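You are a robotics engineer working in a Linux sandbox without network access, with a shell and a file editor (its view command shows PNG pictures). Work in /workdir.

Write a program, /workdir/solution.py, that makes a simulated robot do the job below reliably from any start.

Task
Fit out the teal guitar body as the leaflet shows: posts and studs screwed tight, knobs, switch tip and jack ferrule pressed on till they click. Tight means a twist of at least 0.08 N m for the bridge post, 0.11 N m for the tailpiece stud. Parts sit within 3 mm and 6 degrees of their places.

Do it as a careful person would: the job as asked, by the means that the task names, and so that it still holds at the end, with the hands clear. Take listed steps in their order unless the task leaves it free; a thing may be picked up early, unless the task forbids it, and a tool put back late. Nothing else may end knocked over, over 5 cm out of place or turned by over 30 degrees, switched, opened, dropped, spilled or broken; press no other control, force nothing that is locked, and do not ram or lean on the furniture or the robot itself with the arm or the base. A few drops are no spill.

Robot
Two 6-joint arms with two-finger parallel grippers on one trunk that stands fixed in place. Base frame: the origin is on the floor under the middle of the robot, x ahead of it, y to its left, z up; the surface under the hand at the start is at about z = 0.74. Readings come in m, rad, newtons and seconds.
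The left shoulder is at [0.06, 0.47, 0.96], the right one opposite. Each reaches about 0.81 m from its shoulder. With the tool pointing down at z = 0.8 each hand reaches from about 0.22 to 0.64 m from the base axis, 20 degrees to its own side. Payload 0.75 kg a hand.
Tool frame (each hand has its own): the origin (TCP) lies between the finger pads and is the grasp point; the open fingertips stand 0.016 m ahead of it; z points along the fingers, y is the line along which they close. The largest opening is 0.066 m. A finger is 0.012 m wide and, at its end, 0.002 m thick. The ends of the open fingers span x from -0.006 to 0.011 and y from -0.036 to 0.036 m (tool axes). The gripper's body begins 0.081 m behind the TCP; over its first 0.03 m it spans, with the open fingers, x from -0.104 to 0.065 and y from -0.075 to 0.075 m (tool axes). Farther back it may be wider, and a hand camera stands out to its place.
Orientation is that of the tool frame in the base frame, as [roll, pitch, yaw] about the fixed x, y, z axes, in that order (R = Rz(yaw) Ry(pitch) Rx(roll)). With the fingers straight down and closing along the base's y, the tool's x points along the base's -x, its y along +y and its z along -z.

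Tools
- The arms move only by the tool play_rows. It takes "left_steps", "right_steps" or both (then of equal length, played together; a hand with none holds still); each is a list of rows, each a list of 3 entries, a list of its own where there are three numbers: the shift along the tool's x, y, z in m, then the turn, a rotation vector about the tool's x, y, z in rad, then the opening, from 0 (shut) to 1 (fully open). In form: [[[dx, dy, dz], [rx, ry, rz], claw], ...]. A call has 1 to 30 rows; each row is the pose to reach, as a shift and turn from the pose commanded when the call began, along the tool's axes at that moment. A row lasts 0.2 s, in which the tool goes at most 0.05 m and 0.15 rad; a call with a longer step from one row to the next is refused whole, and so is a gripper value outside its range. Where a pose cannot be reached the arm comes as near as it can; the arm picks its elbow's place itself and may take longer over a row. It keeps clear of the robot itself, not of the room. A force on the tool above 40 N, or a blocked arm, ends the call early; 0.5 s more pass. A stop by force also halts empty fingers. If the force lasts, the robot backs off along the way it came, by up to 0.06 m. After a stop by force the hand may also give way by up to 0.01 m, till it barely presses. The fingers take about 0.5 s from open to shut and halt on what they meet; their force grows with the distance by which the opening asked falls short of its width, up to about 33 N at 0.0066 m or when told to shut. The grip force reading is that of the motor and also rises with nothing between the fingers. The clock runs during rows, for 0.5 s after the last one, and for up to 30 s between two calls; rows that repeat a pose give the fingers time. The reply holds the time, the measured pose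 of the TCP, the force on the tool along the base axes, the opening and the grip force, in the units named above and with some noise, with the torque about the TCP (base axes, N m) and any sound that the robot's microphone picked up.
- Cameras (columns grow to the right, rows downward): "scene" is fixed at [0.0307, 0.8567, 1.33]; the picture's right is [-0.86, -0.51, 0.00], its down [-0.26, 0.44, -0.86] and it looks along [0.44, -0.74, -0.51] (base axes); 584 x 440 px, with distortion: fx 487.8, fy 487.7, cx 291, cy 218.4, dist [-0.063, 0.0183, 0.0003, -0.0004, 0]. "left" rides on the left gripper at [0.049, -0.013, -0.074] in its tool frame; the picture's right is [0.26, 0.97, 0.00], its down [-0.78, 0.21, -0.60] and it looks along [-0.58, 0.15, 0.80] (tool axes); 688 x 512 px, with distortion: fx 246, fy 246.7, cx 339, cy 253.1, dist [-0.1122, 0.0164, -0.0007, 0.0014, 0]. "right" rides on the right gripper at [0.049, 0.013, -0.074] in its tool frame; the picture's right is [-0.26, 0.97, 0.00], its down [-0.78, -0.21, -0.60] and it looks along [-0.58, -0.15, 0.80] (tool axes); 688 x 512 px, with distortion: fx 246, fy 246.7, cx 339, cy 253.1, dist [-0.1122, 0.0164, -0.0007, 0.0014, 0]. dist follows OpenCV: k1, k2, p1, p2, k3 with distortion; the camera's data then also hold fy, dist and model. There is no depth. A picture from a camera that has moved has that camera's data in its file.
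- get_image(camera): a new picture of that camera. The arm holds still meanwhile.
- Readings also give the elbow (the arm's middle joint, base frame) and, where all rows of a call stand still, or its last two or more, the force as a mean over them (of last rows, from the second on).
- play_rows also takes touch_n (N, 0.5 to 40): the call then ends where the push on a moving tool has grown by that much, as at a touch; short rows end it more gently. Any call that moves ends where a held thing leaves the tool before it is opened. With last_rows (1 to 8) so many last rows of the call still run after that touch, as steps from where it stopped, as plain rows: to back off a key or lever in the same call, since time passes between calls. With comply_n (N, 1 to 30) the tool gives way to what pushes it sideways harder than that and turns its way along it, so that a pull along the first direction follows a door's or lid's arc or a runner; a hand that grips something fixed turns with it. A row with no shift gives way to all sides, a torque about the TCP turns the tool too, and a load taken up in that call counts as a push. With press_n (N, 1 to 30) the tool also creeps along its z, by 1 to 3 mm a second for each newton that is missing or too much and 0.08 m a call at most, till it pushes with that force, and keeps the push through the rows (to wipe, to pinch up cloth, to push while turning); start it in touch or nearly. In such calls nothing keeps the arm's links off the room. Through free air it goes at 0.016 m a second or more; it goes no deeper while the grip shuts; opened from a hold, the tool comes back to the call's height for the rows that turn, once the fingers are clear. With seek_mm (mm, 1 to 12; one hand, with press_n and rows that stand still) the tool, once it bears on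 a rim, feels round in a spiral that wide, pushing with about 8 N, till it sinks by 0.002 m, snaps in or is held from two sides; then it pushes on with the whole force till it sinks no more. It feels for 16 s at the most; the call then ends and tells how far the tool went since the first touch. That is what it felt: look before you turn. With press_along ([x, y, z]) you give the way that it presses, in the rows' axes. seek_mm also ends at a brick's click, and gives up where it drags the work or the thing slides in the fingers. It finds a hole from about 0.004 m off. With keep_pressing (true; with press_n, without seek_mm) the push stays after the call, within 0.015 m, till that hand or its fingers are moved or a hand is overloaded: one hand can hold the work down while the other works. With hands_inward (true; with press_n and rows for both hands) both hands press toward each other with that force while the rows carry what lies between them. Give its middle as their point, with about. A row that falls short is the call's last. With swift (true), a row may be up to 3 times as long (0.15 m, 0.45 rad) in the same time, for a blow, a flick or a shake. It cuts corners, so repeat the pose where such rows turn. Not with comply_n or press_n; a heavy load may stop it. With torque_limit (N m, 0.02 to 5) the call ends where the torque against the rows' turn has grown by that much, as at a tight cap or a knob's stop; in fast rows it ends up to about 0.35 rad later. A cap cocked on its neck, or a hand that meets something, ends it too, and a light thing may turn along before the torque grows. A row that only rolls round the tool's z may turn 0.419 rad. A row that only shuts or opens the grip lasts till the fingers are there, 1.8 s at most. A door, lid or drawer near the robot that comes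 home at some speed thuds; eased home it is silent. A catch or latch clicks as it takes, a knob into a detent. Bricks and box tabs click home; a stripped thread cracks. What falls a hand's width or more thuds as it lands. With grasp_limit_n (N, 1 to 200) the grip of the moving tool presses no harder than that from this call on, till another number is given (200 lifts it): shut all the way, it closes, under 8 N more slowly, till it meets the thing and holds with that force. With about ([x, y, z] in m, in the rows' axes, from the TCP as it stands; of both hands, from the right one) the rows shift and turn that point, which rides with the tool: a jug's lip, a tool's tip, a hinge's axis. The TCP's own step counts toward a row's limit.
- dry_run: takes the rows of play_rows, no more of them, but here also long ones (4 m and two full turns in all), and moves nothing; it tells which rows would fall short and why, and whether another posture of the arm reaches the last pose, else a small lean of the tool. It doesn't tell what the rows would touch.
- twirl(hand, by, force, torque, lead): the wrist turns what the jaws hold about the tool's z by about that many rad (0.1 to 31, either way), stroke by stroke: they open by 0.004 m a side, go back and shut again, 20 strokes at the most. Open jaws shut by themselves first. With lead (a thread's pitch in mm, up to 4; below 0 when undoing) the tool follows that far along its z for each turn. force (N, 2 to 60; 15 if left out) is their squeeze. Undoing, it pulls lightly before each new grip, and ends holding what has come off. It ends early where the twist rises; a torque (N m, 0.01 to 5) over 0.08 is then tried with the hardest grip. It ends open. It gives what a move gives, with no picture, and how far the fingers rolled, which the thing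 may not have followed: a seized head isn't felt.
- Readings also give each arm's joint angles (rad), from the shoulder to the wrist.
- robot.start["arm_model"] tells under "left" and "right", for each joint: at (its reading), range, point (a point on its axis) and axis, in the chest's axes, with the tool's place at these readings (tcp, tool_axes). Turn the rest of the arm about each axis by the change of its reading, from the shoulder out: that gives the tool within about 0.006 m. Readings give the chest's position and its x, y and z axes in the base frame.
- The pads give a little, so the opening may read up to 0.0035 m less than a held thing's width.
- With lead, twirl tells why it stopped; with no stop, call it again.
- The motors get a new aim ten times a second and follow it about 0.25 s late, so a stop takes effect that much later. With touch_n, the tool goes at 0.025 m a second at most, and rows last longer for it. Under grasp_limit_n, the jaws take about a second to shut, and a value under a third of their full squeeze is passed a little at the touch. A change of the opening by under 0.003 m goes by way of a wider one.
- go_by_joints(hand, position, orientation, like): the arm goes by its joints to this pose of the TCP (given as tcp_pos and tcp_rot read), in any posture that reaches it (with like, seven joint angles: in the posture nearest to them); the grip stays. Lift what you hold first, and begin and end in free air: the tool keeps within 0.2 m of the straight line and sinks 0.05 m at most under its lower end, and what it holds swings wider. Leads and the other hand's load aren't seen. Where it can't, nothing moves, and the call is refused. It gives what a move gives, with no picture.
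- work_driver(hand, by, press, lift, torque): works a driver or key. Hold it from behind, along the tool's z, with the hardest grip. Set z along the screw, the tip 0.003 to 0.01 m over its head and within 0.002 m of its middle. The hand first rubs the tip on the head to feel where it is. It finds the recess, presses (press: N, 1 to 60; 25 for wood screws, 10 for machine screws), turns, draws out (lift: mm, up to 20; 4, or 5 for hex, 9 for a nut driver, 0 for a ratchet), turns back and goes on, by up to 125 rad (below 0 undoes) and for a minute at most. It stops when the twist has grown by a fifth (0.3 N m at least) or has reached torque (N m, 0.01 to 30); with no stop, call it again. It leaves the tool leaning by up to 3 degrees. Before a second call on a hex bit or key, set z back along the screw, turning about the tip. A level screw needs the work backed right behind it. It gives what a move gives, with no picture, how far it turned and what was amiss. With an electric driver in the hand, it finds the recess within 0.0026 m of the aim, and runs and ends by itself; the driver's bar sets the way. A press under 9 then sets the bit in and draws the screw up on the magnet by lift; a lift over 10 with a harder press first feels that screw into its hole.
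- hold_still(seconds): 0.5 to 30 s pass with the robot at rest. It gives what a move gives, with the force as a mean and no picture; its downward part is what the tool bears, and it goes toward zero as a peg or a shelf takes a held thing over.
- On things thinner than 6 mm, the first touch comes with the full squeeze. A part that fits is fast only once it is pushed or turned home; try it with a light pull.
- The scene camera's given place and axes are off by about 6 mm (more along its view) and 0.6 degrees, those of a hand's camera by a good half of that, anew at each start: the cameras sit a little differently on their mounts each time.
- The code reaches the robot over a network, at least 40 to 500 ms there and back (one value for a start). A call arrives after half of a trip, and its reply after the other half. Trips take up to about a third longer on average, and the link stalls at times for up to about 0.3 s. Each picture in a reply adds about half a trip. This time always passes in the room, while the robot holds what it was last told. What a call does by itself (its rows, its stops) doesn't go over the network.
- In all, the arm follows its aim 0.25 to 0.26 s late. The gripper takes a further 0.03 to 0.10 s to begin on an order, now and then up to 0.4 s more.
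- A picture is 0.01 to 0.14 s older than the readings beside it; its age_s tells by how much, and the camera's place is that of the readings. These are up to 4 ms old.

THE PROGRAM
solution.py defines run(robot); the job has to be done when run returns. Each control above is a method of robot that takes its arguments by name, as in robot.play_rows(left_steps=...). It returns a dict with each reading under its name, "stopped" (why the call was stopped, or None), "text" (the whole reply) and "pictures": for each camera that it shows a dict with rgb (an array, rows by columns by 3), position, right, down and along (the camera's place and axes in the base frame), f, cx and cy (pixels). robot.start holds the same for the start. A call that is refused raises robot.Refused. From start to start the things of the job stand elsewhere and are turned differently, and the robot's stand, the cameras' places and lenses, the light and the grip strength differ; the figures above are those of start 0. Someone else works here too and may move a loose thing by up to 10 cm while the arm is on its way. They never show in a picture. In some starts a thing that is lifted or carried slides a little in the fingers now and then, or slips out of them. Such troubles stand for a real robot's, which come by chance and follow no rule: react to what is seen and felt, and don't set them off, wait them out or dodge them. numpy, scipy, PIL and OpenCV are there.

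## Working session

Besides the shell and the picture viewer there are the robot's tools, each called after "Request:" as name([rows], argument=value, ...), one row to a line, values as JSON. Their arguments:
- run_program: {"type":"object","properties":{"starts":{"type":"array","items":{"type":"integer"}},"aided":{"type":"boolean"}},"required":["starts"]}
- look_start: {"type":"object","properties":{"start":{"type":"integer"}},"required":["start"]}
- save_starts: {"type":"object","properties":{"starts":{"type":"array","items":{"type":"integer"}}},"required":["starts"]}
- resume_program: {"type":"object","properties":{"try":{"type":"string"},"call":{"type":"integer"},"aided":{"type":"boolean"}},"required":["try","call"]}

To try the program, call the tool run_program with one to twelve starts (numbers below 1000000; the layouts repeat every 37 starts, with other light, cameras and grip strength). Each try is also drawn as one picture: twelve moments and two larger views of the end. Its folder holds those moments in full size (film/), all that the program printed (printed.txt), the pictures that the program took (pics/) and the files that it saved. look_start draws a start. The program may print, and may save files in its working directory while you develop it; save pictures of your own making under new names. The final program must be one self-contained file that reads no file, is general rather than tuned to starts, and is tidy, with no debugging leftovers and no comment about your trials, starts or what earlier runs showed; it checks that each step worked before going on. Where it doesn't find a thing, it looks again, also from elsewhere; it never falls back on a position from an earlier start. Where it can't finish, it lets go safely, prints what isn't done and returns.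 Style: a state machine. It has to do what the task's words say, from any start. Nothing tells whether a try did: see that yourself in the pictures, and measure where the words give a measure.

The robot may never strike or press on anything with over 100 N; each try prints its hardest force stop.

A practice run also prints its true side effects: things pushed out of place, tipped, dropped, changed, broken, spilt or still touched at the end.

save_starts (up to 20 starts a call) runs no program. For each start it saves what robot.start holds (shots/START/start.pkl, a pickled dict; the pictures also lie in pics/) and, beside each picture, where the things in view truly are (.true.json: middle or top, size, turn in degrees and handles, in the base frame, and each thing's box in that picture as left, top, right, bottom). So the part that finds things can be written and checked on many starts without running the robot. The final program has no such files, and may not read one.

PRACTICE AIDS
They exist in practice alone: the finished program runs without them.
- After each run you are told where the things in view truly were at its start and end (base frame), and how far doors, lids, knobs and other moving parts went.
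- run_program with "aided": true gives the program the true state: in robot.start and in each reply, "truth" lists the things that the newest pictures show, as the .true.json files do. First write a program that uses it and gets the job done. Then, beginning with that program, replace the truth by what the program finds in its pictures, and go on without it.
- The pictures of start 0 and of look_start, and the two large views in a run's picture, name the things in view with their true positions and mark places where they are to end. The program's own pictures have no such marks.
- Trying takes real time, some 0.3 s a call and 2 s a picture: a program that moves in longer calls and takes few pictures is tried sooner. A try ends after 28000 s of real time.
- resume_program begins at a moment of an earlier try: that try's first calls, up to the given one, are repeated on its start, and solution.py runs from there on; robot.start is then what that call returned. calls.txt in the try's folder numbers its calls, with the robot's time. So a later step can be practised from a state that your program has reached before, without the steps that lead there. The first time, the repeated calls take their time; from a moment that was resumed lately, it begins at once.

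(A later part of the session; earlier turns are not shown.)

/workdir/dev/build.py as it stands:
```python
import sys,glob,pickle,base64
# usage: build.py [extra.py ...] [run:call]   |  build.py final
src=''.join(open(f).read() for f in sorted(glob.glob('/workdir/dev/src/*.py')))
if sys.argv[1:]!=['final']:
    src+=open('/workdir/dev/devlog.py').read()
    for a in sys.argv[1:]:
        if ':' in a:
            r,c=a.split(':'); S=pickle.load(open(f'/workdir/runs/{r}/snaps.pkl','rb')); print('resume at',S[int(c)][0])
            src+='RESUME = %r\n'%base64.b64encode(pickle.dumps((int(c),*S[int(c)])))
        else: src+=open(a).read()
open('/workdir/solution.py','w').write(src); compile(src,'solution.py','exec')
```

Request:
run_program(starts=[74,89,94,95,96,97,112,120,122,128], aided=true)

```text
start 74: the program ran to its end; ended at 1389 s after 747 calls; force stops 0; side effects: none; picture: runs/028_start74/film.png
truly, at the start (base frame, m): neck pickup middle [0.672, -0.282, 0.752], turned 85.0 degrees; pickup ring middle [0.66, -0.418, 0.744], turned -6.0 degrees; bridge pickup middle [0.325, -0.337, 0.752], turned 70.0 degrees; pickup ring middle [0.433, -0.35, 0.744], turned -70.0 degrees; guitar bridge middle [0.449, -0.511, 0.746], turned 57.0 degrees; tailpiece middle [0.388, -0.26, 0.746], turned 102.0 degrees; white pickguard middle [0.581, 0.375, 0.758], turned -84.0 degrees; switch washer middle [0.5, 0.423, 0.757], turned -84.0 degrees; bridge post middle [0.501, -0.231, 0.754], turned 132.0 degrees; tailpiece stud middle [0.287, -0.253, 0.755], turned 60.0 degrees; bridge post middle [0.516, -0.389, 0.754], turned 56.0 degrees; tailpiece stud middle [0.349, -0.477, 0.755], turned 81.0 degrees; volume knob middle [0.272, 0.405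, 0.747], turned -101.0 degrees; volume knob middle [0.416, 0.356, 0.747], turned -4.0 degrees; tone knob middle [0.755, 0.3, 0.747], turned 118.0 degrees; tone knob middle [0.369, 0.435, 0.747], turned -50.0 degrees
truly, at the end (base frame, m): neck pickup middle [0.461, -0.06, 0.782], turned 91.0 degrees; pickup ring middle [0.462, -0.059, 0.788], turned -89.0 degrees; bridge pickup middle [0.46, 0.025, 0.782], turned -89.0 degrees; pickup ring middle [0.461, 0.026, 0.788], turned 91.0 degrees; guitar bridge middle [0.461, 0.079, 0.798], turned -90.0 degrees; tailpiece middle [0.459, 0.127, 0.79], turned -89.0 degrees; white pickguard middle [0.389, -0.027, 0.785], turned -89.0 degrees; switch washer middle [0.546, -0.108, 0.785], turned -128.0 degrees; bridge post middle [0.497, 0.079, 0.788], turned 172.0 degrees; tailpiece stud middle [0.501, 0.127, 0.788], turned 125.0 degrees; bridge post middle [0.423, 0.079, 0.788], turned -101.0 degrees; tailpiece stud middle [0.419, 0.126, 0.788], turned 173.0 degrees; volume knob middle [0.33, 0.115, 0.794], turned -131.0 degrees; volume knob middle [0.37, 0.085, 0.794], turned -34.0 degrees; tone knob middle [0.335, 0.176, 0.794], turned 43.0 degrees; tone knob middle [0.375, 0.158, 0.794], turned -95.0 degrees
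calls 747 pics 95 sim 1388 wall 1896 cpu 136 mem 286 left []

start 89: the program ran to its end; ended at 1465 s after 701 calls; force stops 0; side effects: none; picture: runs/028_start89/film.png
truly, at the start (base frame, m): neck pickup middle [0.328, -0.149, 0.752], turned -53.0 degrees; pickup ring middle [0.437, -0.149, 0.744], turned -70.0 degrees; bridge pickup middle [0.43, -0.332, 0.752], turned -74.0 degrees; pickup ring middle [0.478, -0.258, 0.744], turned -80.0 degrees; guitar bridge middle [0.532, -0.352, 0.746], turned 179.0 degrees; tailpiece middle [0.339, -0.246, 0.746], turned -103.0 degrees; white pickguard middle [0.573, 0.475, 0.758], turned -90.0 degrees; switch washer middle [0.498, 0.53, 0.757], turned -90.0 degrees; bridge post middle [0.346, -0.31, 0.754], turned -83.0 degrees; tailpiece stud middle [0.346, -0.37, 0.755], turned 112.0 degrees; bridge post middle [0.515, -0.181, 0.754], turned 141.0 degrees; tailpiece stud middle [0.484, -0.429, 0.755], turned -13.0 degrees; volume knob middle [0.372, 0.383, 0.747], turned 61.0 degrees; volume knob middle [0.304, 0.437, 0.747], turned 91.0 degrees; tone knob middle [0.375, 0.431, 0.747], turned 2.0 degrees; tone knob middle [0.366, 0.499, 0.747], turned 30.0 degrees
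truly, at the end (base frame, m): neck pickup middle [0.462, 0.041, 0.782], turned 91.0 degrees; pickup ring middle [0.462, 0.126, 0.788], turned -89.0 degrees; bridge pickup middle [0.461, 0.126, 0.782], turned -89.0 degrees; pickup ring middle [0.463, 0.041, 0.788], turned 90.0 degrees; guitar bridge middle [0.46, 0.18, 0.798], turned -90.0 degrees; tailpiece middle [0.46, 0.228, 0.79], turned 91.0 degrees; white pickguard middle [0.389, 0.074, 0.785], turned -89.0 degrees; switch washer middle [0.547, -0.008, 0.785], turned -68.0 degrees; bridge post middle [0.424, 0.179, 0.788], turned -28.0 degrees; tailpiece stud middle [0.501, 0.228, 0.788], turned -146.0 degrees; bridge post middle [0.498, 0.18, 0.788], turned -153.0 degrees; tailpiece stud middle [0.419, 0.227, 0.788], turned 81.0 degrees; volume knob middle [0.371, 0.186, 0.794], turned 32.0 degrees; volume knob middle [0.33, 0.215, 0.794], turned 48.0 degrees; tone knob middle [0.375, 0.259, 0.794], turned -26.0 degrees; tone knob middle [0.335, 0.276, 0.794], turned 1.0 degrees
calls 701 pics 97 sim 1465 wall 1970 cpu 144 mem 293 left []

start 94: the program ran to its end; ended at 1528 s after 774 calls; force stops 0; side effects: none; picture: runs/028_start94/film.png
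truly, at the start (base frame, m): neck pickup middle [0.312, -0.186, 0.752], turned -81.0 degrees; pickup ring middle [0.427, -0.204, 0.744], turned -93.0 degrees; bridge pickup middle [0.302, -0.263, 0.752], turned -171.0 degrees; pickup ring middle [0.443, -0.275, 0.744], turned -86.0 degrees; guitar bridge middle [0.607, -0.359, 0.746], turned -174.0 degrees; tailpiece middle [0.405, -0.441, 0.746], turned 141.0 degrees; white pickguard middle [0.559, 0.449, 0.758], turned -64.0 degrees; switch washer middle [0.467, 0.466, 0.757], turned -64.0 degrees; bridge post middle [0.551, -0.324, 0.754], turned 50.0 degrees; tailpiece stud middle [0.397, -0.344, 0.755], turned 102.0 degrees; bridge post middle [0.578, -0.219, 0.754], turned -122.0 degrees; tailpiece stud middle [0.57, -0.408, 0.755], turned 177.0 degrees; volume knob middle [0.32, 0.351, 0.747], turned 9.0 degrees; volume knob middle [0.385, 0.342, 0.747], turned -88.0 degrees; tone knob middle [0.268, 0.45, 0.747], turned 7.0 degrees; tone knob middle [0.233, 0.402, 0.747], turned 95.0 degrees
truly, at the end (base frame, m): neck pickup middle [0.413, -0.009, 0.782], turned -90.0 degrees; pickup ring middle [0.412, 0.076, 0.788], turned 90.0 degrees; bridge pickup middle [0.412, 0.076, 0.782], turned -90.0 degrees; pickup ring middle [0.413, -0.008, 0.788], turned -90.0 degrees; guitar bridge middle [0.412, 0.13, 0.798], turned -90.0 degrees; tailpiece middle [0.412, 0.178, 0.79], turned -90.0 degrees; white pickguard middle [0.341, 0.024, 0.785], turned -90.0 degrees; switch washer middle [0.498, -0.059, 0.785], turned -158.0 degrees; bridge post middle [0.376, 0.129, 0.788], turned 125.0 degrees; tailpiece stud middle [0.453, 0.178, 0.788], turned -165.0 degrees; tailpiece stud middle [0.371, 0.177, 0.788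], turned -91.0 degrees; volume knob middle [0.323, 0.136, 0.794], turned -20.0 degrees; volume knob middle [0.282, 0.166, 0.794], turned -132.0 degrees; tone knob middle [0.287, 0.227, 0.794], turned -37.0 degrees; tone knob middle [0.327, 0.209, 0.794], turned 51.0 degrees; switch tip middle [0.497, -0.058, 0.8], turned 12.0 degrees
calls 774 pics 115 sim 1528 wall 2038 cpu 203 mem 289 left []

start 95: the program ran to its end; ended at 1426 s after 757 calls; force stops 0; side effects: none; picture: runs/028_start95/film.png
truly, at the start (base frame, m): neck pickup middle [0.301, -0.405, 0.752], turned 82.0 degrees; pickup ring middle [0.608, -0.328, 0.744], turned 103.0 degrees; bridge pickup middle [0.314, -0.302, 0.752], turned -180.0 degrees; pickup ring middle [0.412, -0.364, 0.744], turned 35.0 degrees; guitar bridge middle [0.607, -0.433, 0.746], turned -68.0 degrees; tailpiece middle [0.454, -0.54, 0.746], turned 39.0 degrees; white pickguard middle [0.531, 0.301, 0.758], turned -92.0 degrees; switch washer middle [0.457, 0.358, 0.757], turned -92.0 degrees; bridge post middle [0.377, -0.38, 0.75], turned -80.0 degrees; tailpiece stud middle [0.697, -0.309, 0.755], turned 135.0 degrees; bridge post middle [0.377, -0.445, 0.754], turned 61.0 degrees; tailpiece stud middle [0.309, -0.483, 0.755], turned 2.0 degrees; volume knob middle [0.539, 0.466, 0.747], turned -154.0 degrees; volume knob middle [0.641, 0.357, 0.747], turned 122.0 degrees; tone knob middle [0.242, 0.339, 0.747], turned -80.0 degrees; tone knob middle [0.218, 0.0, 0.747], turned -164.0 degrees
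truly, at the end (base frame, m): neck pickup middle [0.412, -0.109, 0.782], turned 90.0 degrees; pickup ring middle [0.412, -0.109, 0.788], turned 90.0 degrees; bridge pickup middle [0.413, -0.023, 0.782], turned 90.0 degrees; pickup ring middle [0.413, -0.024, 0.788], turned 90.0 degrees; guitar bridge middle [0.412, 0.029, 0.798], turned -90.0 degrees; tailpiece middle [0.412, 0.077, 0.79], turned -89.0 degrees; white pickguard middle [0.34, -0.076, 0.785], turned -89.0 degrees; switch washer middle [0.497, -0.159, 0.785], turned -37.0 degrees; bridge post middle [0.375, 0.029, 0.788], turned 132.0 degrees; tailpiece stud middle [0.453, 0.077, 0.788], turned 139.0 degrees; bridge post middle [0.449, 0.029, 0.788], turned -144.0 degrees; volume knob middle [0.282, 0.066, 0.794], turned 147.0 degrees; volume knob middle [0.322, 0.036, 0.794], turned 79.0 degrees; tone knob middle [0.287, 0.127, 0.794], turned -138.0 degrees; tone knob middle [0.327, 0.109, 0.794], turned -42.0 degrees; switch tip middle [0.497, -0.158, 0.8], turned 154.0 degrees
calls 757 pics 105 sim 1426 wall 1965 cpu 206 mem 292 left []

start 96: the program ran to its end; ended at 1495 s after 831 calls; force stops 0; side effects: none; picture: runs/028_start96/film.png
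truly, at the start (base frame, m): neck pickup middle [0.265, -0.248, 0.752], turned 29.0 degrees; pickup ring middle [0.41, -0.192, 0.744], turned 85.0 degrees; bridge pickup middle [0.603, -0.211, 0.752], turned 47.0 degrees; pickup ring middle [0.551, -0.423, 0.744], turned 76.0 degrees; guitar bridge middle [0.277, -0.362, 0.746], turned -127.0 degrees; tailpiece middle [0.397, -0.415, 0.746], turned 32.0 degrees; white pickguard middle [0.523, 0.425, 0.758], turned -90.0 degrees; switch washer middle [0.448, 0.48, 0.757], turned -90.0 degrees; bridge post middle [0.698, -0.281, 0.754], turned -45.0 degrees; tailpiece stud middle [0.404, -0.4, 0.755], turned -156.0 degrees; bridge post middle [0.535, -0.42, 0.75], turned -25.0 degrees; tailpiece stud middle [0.373, -0.28, 0.748], turned -39.0 degrees; volume knob middle [0.542, 0.56, 0.747], turned -163.0 degrees; volume knob middle [0.254, 0.462, 0.747], turned 97.0 degrees; tone knob middle [0.366, 0.478, 0.747], turned 10.0 degrees; tone knob middle [0.286, 0.352, 0.747], turned 15.0 degrees
truly, at the end (base frame, m): neck pickup middle [0.413, -0.009, 0.782], turned -89.0 degrees; pickup ring middle [0.413, 0.077, 0.788], turned -89.0 degrees; bridge pickup middle [0.413, 0.077, 0.782], turned -90.0 degrees; pickup ring middle [0.413, -0.008, 0.788], turned 91.0 degrees; guitar bridge middle [0.411, 0.13, 0.798], turned 90.0 degrees; white pickguard middle [0.34, 0.024, 0.785], turned -89.0 degrees; switch washer middle [0.497, -0.058, 0.785], turned 158.0 degrees; tailpiece stud middle [0.453, 0.178, 0.788], turned -32.0 degrees; bridge post middle [0.375, 0.129, 0.788], turned 31.0 degrees; volume knob middle [0.282, 0.166, 0.794], turned 121.0 degrees; volume knob middle [0.322, 0.136, 0.794], turned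 36.0 degrees; tone knob middle [0.286, 0.227, 0.794], turned -35.0 degrees; tone knob middle [0.326, 0.209, 0.794], turned -1.0 degrees; switch tip middle [0.498, -0.058, 0.799], turned 89.0 degrees; jack ferrule middle [0.361, 0.263, 0.782], turned 44.0 degrees; trim board middle [0.488, 0.425, 0.751], turned -90.0 degrees
calls 831 pics 119 sim 1495 wall 2080 cpu 229 mem 289 left []

start 97: the program ran to its end; ended at 1821 s after 862 calls; force stops 0; side effects: none; picture: runs/028_start97/film.png
truly, at the start (base frame, m): neck pickup middle [0.276, -0.137, 0.752], turned -84.0 degrees; pickup ring middle [0.42, -0.252, 0.744], turned -39.0 degrees; bridge pickup middle [0.318, -0.222, 0.752], turned 20.0 degrees; pickup ring middle [0.673, -0.165, 0.744], turned 16.0 degrees; guitar bridge middle [0.312, -0.377, 0.746], turned 36.0 degrees; tailpiece middle [0.463, -0.386, 0.746], turned -170.0 degrees; white pickguard middle [0.523, 0.475, 0.758], turned -90.0 degrees; switch washer middle [0.448, 0.53, 0.757], turned -90.0 degrees; bridge post middle [0.432, -0.239, 0.75], turned 176.0 degrees; tailpiece stud middle [0.403, -0.174, 0.755], turned -110.0 degrees; bridge post middle [0.242, -0.197, 0.754], turned 15.0 degrees; tailpiece stud middle [0.412, -0.294, 0.763], turned 16.0 degrees; volume knob middle [0.293, 0.408, 0.747], turned 86.0 degrees; volume knob middle [0.452, 0.592, 0.747], turned -159.0 degrees; tone knob middle [0.23, 0.497, 0.747], turned 2.0 degrees; tone knob middle [0.309, 0.528, 0.747], turned 16.0 degrees
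truly, at the end (base frame, m): neck pickup middle [0.412, 0.042, 0.782], turned 91.0 degrees; pickup ring middle [0.411, 0.127, 0.788], turned 91.0 degrees; bridge pickup middle [0.411, 0.127, 0.782], turned 91.0 degrees; pickup ring middle [0.413, 0.042, 0.788], turned 90.0 degrees; guitar bridge middle [0.411, 0.18, 0.798], turned 91.0 degrees; tailpiece middle [0.41, 0.227, 0.79], turned -90.0 degrees; white pickguard middle [0.339, 0.074, 0.785], turned -89.0 degrees; switch washer middle [0.497, -0.008, 0.785], turned 158.0 degrees; bridge post middle [0.374, 0.179, 0.788], turned 68.0 degrees; tailpiece stud middle [0.451, 0.228, 0.788], turned -60.0 degrees; bridge post middle [0.448, 0.18, 0.788], turned -29.0 degrees; tailpiece stud middle [0.369, 0.227, 0.788], turned -156.0 degrees; volume knob middle [0.321, 0.186, 0.794], turned 57.0 degrees; volume knob middle [0.281, 0.215, 0.794], turned 143.0 degrees; tone knob middle [0.325, 0.259, 0.794], turned -42.0 degrees; tone knob middle [0.285, 0.276, 0.794], turned -44.0 degrees
calls 862 pics 129 sim 1820 wall 2310 cpu 250 mem 297 left []

start 112: the program ran to its end; ended at 1643 s after 892 calls; force stops 0; side effects: none; picture: runs/028_start112/film.png
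truly, at the start (base frame, m): neck pickup middle [0.297, -0.235, 0.752], turned 84.0 degrees; pickup ring middle [0.463, -0.239, 0.744], turned 95.0 degrees; bridge pickup middle [0.346, -0.377, 0.752], turned -130.0 degrees; pickup ring middle [0.594, -0.491, 0.744], turned 118.0 degrees; guitar bridge middle [0.48, -0.307, 0.746], turned 89.0 degrees; tailpiece middle [0.461, -0.4, 0.746], turned -84.0 degrees; white pickguard middle [0.573, 0.375, 0.758], turned -90.0 degrees; switch washer middle [0.498, 0.43, 0.757], turned -90.0 degrees; bridge post middle [0.681, -0.251, 0.754], turned -51.0 degrees; tailpiece stud middle [0.684, -0.434, 0.755], turned 138.0 degrees; bridge post middle [0.643, -0.366, 0.754], turned -3.0 degrees; tailpiece stud middle [0.474, -0.353, 0.755], turned -178.0 degrees; volume knob middle [0.638, 0.322, 0.747], turned -92.0 degrees; volume knob middle [0.544, 0.521, 0.747], turned 54.0 degrees; tone knob middle [0.406, 0.32, 0.747], turned -138.0 degrees; tone knob middle [0.401, 0.46, 0.747], turned 130.0 degrees
truly, at the end (base frame, m): neck pickup middle [0.462, -0.06, 0.782], turned 90.0 degrees; pickup ring middle [0.462, 0.026, 0.788], turned 90.0 degrees; bridge pickup middle [0.462, 0.025, 0.782], turned 90.0 degrees; pickup ring middle [0.463, -0.059, 0.788], turned 90.0 degrees; guitar bridge middle [0.461, 0.079, 0.798], turned -90.0 degrees; tailpiece middle [0.461, 0.127, 0.79], turned 90.0 degrees; white pickguard middle [0.39, -0.027, 0.785], turned -90.0 degrees; switch washer middle [0.547, -0.109, 0.785], turned -38.0 degrees; bridge post middle [0.499, 0.078, 0.788], turned -41.0 degrees; tailpiece stud middle [0.421, 0.126, 0.788], turned -118.0 degrees; bridge post middle [0.425, 0.078, 0.788], turned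 27.0 degrees; tailpiece stud middle [0.503, 0.126, 0.788], turned -87.0 degrees; volume knob middle [0.372, 0.085, 0.794], turned -119.0 degrees; volume knob middle [0.332, 0.115, 0.794], turned -5.0 degrees; tone knob middle [0.377, 0.158, 0.794], turned -152.0 degrees; tone knob middle [0.337, 0.176, 0.794], turned 85.0 degrees
calls 892 pics 122 sim 1643 wall 2328 cpu 263 mem 286 left []

start 120: the program ran to its end; ended at 1468 s after 748 calls; force stops 0; side effects: none; picture: runs/028_start120/film.png
truly, at the start (base frame, m): neck pickup middle [0.35, -0.449, 0.752], turned -1.0 degrees; pickup ring middle [0.291, -0.345, 0.744], turned -21.0 degrees; bridge pickup middle [0.699, -0.231, 0.752], turned 100.0 degrees; pickup ring middle [0.442, -0.467, 0.744], turned -40.0 degrees; guitar bridge middle [0.303, -0.252, 0.746], turned 110.0 degrees; tailpiece middle [0.667, -0.354, 0.746], turned -126.0 degrees; white pickguard middle [0.552, 0.392, 0.758], turned -92.0 degrees; switch washer middle [0.478, 0.45, 0.757], turned -92.0 degrees; bridge post middle [0.623, -0.22, 0.754], turned 44.0 degrees; tailpiece stud middle [0.417, -0.368, 0.755], turned -142.0 degrees; bridge post middle [0.457, -0.297, 0.754], turned 100.0 degrees; tailpiece stud middle [0.453, -0.229, 0.755], turned -20.0 degrees; volume knob middle [0.293, 0.479, 0.747], turned 14.0 degrees; volume knob middle [0.405, 0.288, 0.747], turned -178.0 degrees; tone knob middle [0.344, 0.298, 0.747], turned 112.0 degrees; tone knob middle [0.296, 0.288, 0.747], turned -112.0 degrees
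truly, at the end (base frame, m): neck pickup middle [0.412, -0.059, 0.782], turned -90.0 degrees; pickup ring middle [0.411, 0.026, 0.788], turned -89.0 degrees; bridge pickup middle [0.411, 0.026, 0.782], turned 90.0 degrees; pickup ring middle [0.413, -0.059, 0.788], turned -90.0 degrees; guitar bridge middle [0.411, 0.079, 0.798], turned -90.0 degrees; tailpiece middle [0.411, 0.127, 0.79], turned 90.0 degrees; white pickguard middle [0.34, -0.026, 0.785], turned -89.0 degrees; switch washer middle [0.497, -0.108, 0.785], turned -129.0 degrees; bridge post middle [0.448, 0.079, 0.788], turned 70.0 degrees; tailpiece stud middle [0.37, 0.127, 0.788], turned -172.0 degrees; bridge post middle [0.374, 0.079, 0.788], turned 178.0 degrees; tailpiece stud middle [0.452, 0.127, 0.788], turned 59.0 degrees; volume knob middle [0.281, 0.115, 0.794], turned -45.0 degrees; volume knob middle [0.321, 0.085, 0.794], turned 167.0 degrees; tone knob middle [0.286, 0.176, 0.794], turned 101.0 degrees; tone knob middle [0.326, 0.158, 0.794], turned -121.0 degrees
calls 748 pics 109 sim 1468 wall 2113 cpu 193 mem 289 left []

start 122: the program ran to its end; ended at 1895 s after 871 calls; force stops 0; side effects: none; picture: runs/028_start122/film.png
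truly, at the start (base frame, m): neck pickup middle [0.35, -0.4, 0.752], turned -163.0 degrees; pickup ring middle [0.472, -0.202, 0.744], turned -96.0 degrees; bridge pickup middle [0.57, -0.451, 0.752], turned -73.0 degrees; pickup ring middle [0.456, -0.306, 0.744], turned 112.0 degrees; guitar bridge middle [0.364, -0.214, 0.746], turned -71.0 degrees; tailpiece middle [0.669, -0.399, 0.746], turned -17.0 degrees; white pickguard middle [0.634, 0.442, 0.758], turned -97.0 degrees; switch washer middle [0.566, 0.506, 0.757], turned -97.0 degrees; bridge post middle [0.511, -0.391, 0.754], turned -141.0 degrees; tailpiece stud middle [0.278, -0.325, 0.755], turned -10.0 degrees; bridge post middle [0.498, -0.175, 0.754], turned 174.0 degrees; tailpiece stud middle [0.443, -0.229, 0.755], turned -49.0 degrees; volume knob middle [0.363, 0.429, 0.747], turned 73.0 degrees; volume knob middle [0.419, 0.429, 0.747], turned -139.0 degrees; tone knob middle [0.689, 0.287, 0.747], turned 42.0 degrees; tone knob middle [0.455, 0.56, 0.747], turned 105.0 degrees
truly, at the end (base frame, m): neck pickup middle [0.462, -0.009, 0.782], turned 90.0 degrees; pickup ring middle [0.462, 0.077, 0.788], turned 90.0 degrees; bridge pickup middle [0.462, 0.077, 0.782], turned 90.0 degrees; pickup ring middle [0.462, -0.009, 0.788], turned -90.0 degrees; guitar bridge middle [0.463, 0.129, 0.798], turned 90.0 degrees; tailpiece middle [0.462, 0.177, 0.79], turned 90.0 degrees; white pickguard middle [0.39, 0.024, 0.785], turned -90.0 degrees; switch washer middle [0.546, -0.059, 0.785], turned -112.0 degrees; bridge post middle [0.425, 0.129, 0.788], turned -75.0 degrees; bridge post middle [0.499, 0.13, 0.788], turned -158.0 degrees; tailpiece stud middle [0.503, 0.178, 0.788],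 turned 7.0 degrees; volume knob middle [0.372, 0.136, 0.794], turned 43.0 degrees; volume knob middle [0.332, 0.166, 0.794], turned 175.0 degrees; tone knob middle [0.377, 0.209, 0.794], turned -33.0 degrees; tone knob middle [0.337, 0.227, 0.794], turned 44.0 degrees; switch tip middle [0.547, -0.058, 0.8], turned -65.0 degrees
calls 871 pics 114 sim 1895 wall 2409 cpu 192 mem 289 left []

start 128: the program ran to its end; ended at 1401 s after 785 calls; force stops 1, the hardest at 40 N; side effects: none; picture: runs/028_start128/film.png
truly, at the start (base frame, m): neck pickup middle [0.422, -0.283, 0.752], turned -148.0 degrees; pickup ring middle [0.698, -0.342, 0.744], turned 36.0 degrees; bridge pickup middle [0.468, -0.384, 0.752], turned -36.0 degrees; pickup ring middle [0.612, -0.47, 0.744], turned -109.0 degrees; guitar bridge middle [0.33, -0.413, 0.746], turned 100.0 degrees; tailpiece middle [0.321, -0.252, 0.746], turned 77.0 degrees; white pickguard middle [0.572, 0.354, 0.758], turned -95.0 degrees; bridge post middle [0.709, -0.274, 0.754], turned -52.0 degrees; tailpiece stud middle [0.421, -0.486, 0.755], turned 16.0 degrees; bridge post middle [0.703, -0.221, 0.754], turned 3.0 degrees; tailpiece stud middle [0.524, -0.464, 0.755], turned -73.0 degrees; volume knob middle [0.369, 0.312, 0.747], turned -59.0 degrees; volume knob middle [0.319, 0.405, 0.747], turned 39.0 degrees; tone knob middle [0.425, 0.482, 0.747], turned -105.0 degrees; tone knob middle [0.421, 0.297, 0.747], turned -143.0 degrees; switch tip middle [0.291, 0.318, 0.749], turned 123.0 degrees
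truly, at the end (base frame, m): neck pickup middle [0.462, -0.06, 0.782], turned -90.0 degrees; pickup ring middle [0.462, 0.025, 0.788], turned -90.0 degrees; bridge pickup middle [0.462, 0.026, 0.782], turned 90.0 degrees; pickup ring middle [0.462, -0.06, 0.788], turned -89.0 degrees; guitar bridge middle [0.46, 0.079, 0.798], turned 90.0 degrees; tailpiece middle [0.46, 0.127, 0.79], turned 90.0 degrees; white pickguard middle [0.389, -0.027, 0.785], turned -90.0 degrees; switch washer middle [0.545, -0.109, 0.785], turned -82.0 degrees; bridge post middle [0.424, 0.078, 0.788], turned -4.0 degrees; tailpiece stud middle [0.42, 0.126, 0.788], turned 109.0 degrees; bridge post middle [0.498, 0.079, 0.788], turned 25.0 degrees; tailpiece stud middle [0.502, 0.127, 0.788], turned 37.0 degrees; volume knob middle [0.371, 0.085, 0.794], turned -74.0 degrees; volume knob middle [0.331, 0.115, 0.794], turned 10.0 degrees; tone knob middle [0.335, 0.176, 0.794], turned -153.0 degrees; tone knob middle [0.375, 0.158, 0.794], turned -157.0 degrees
calls 785 pics 105 sim 1401 wall 1956 cpu 152 mem 290 left []
```

```bash
cd /workdir/dev; python3 build.py final; wc /workdir/solution.py; awk 'length>120' /workdir/solution.py | wc -l; grep -n -i -E "open\(|pickle|truth|debug|log\(|snap|TODO|aided" /workdir/solution.py
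```

```text
  2265  14157 114367 /workdir/solution.py
0
1051:        self.clicked = (self.clicked or "snap" in heard) and heard.rfind("pop") <= heard.rfind("snap")
```

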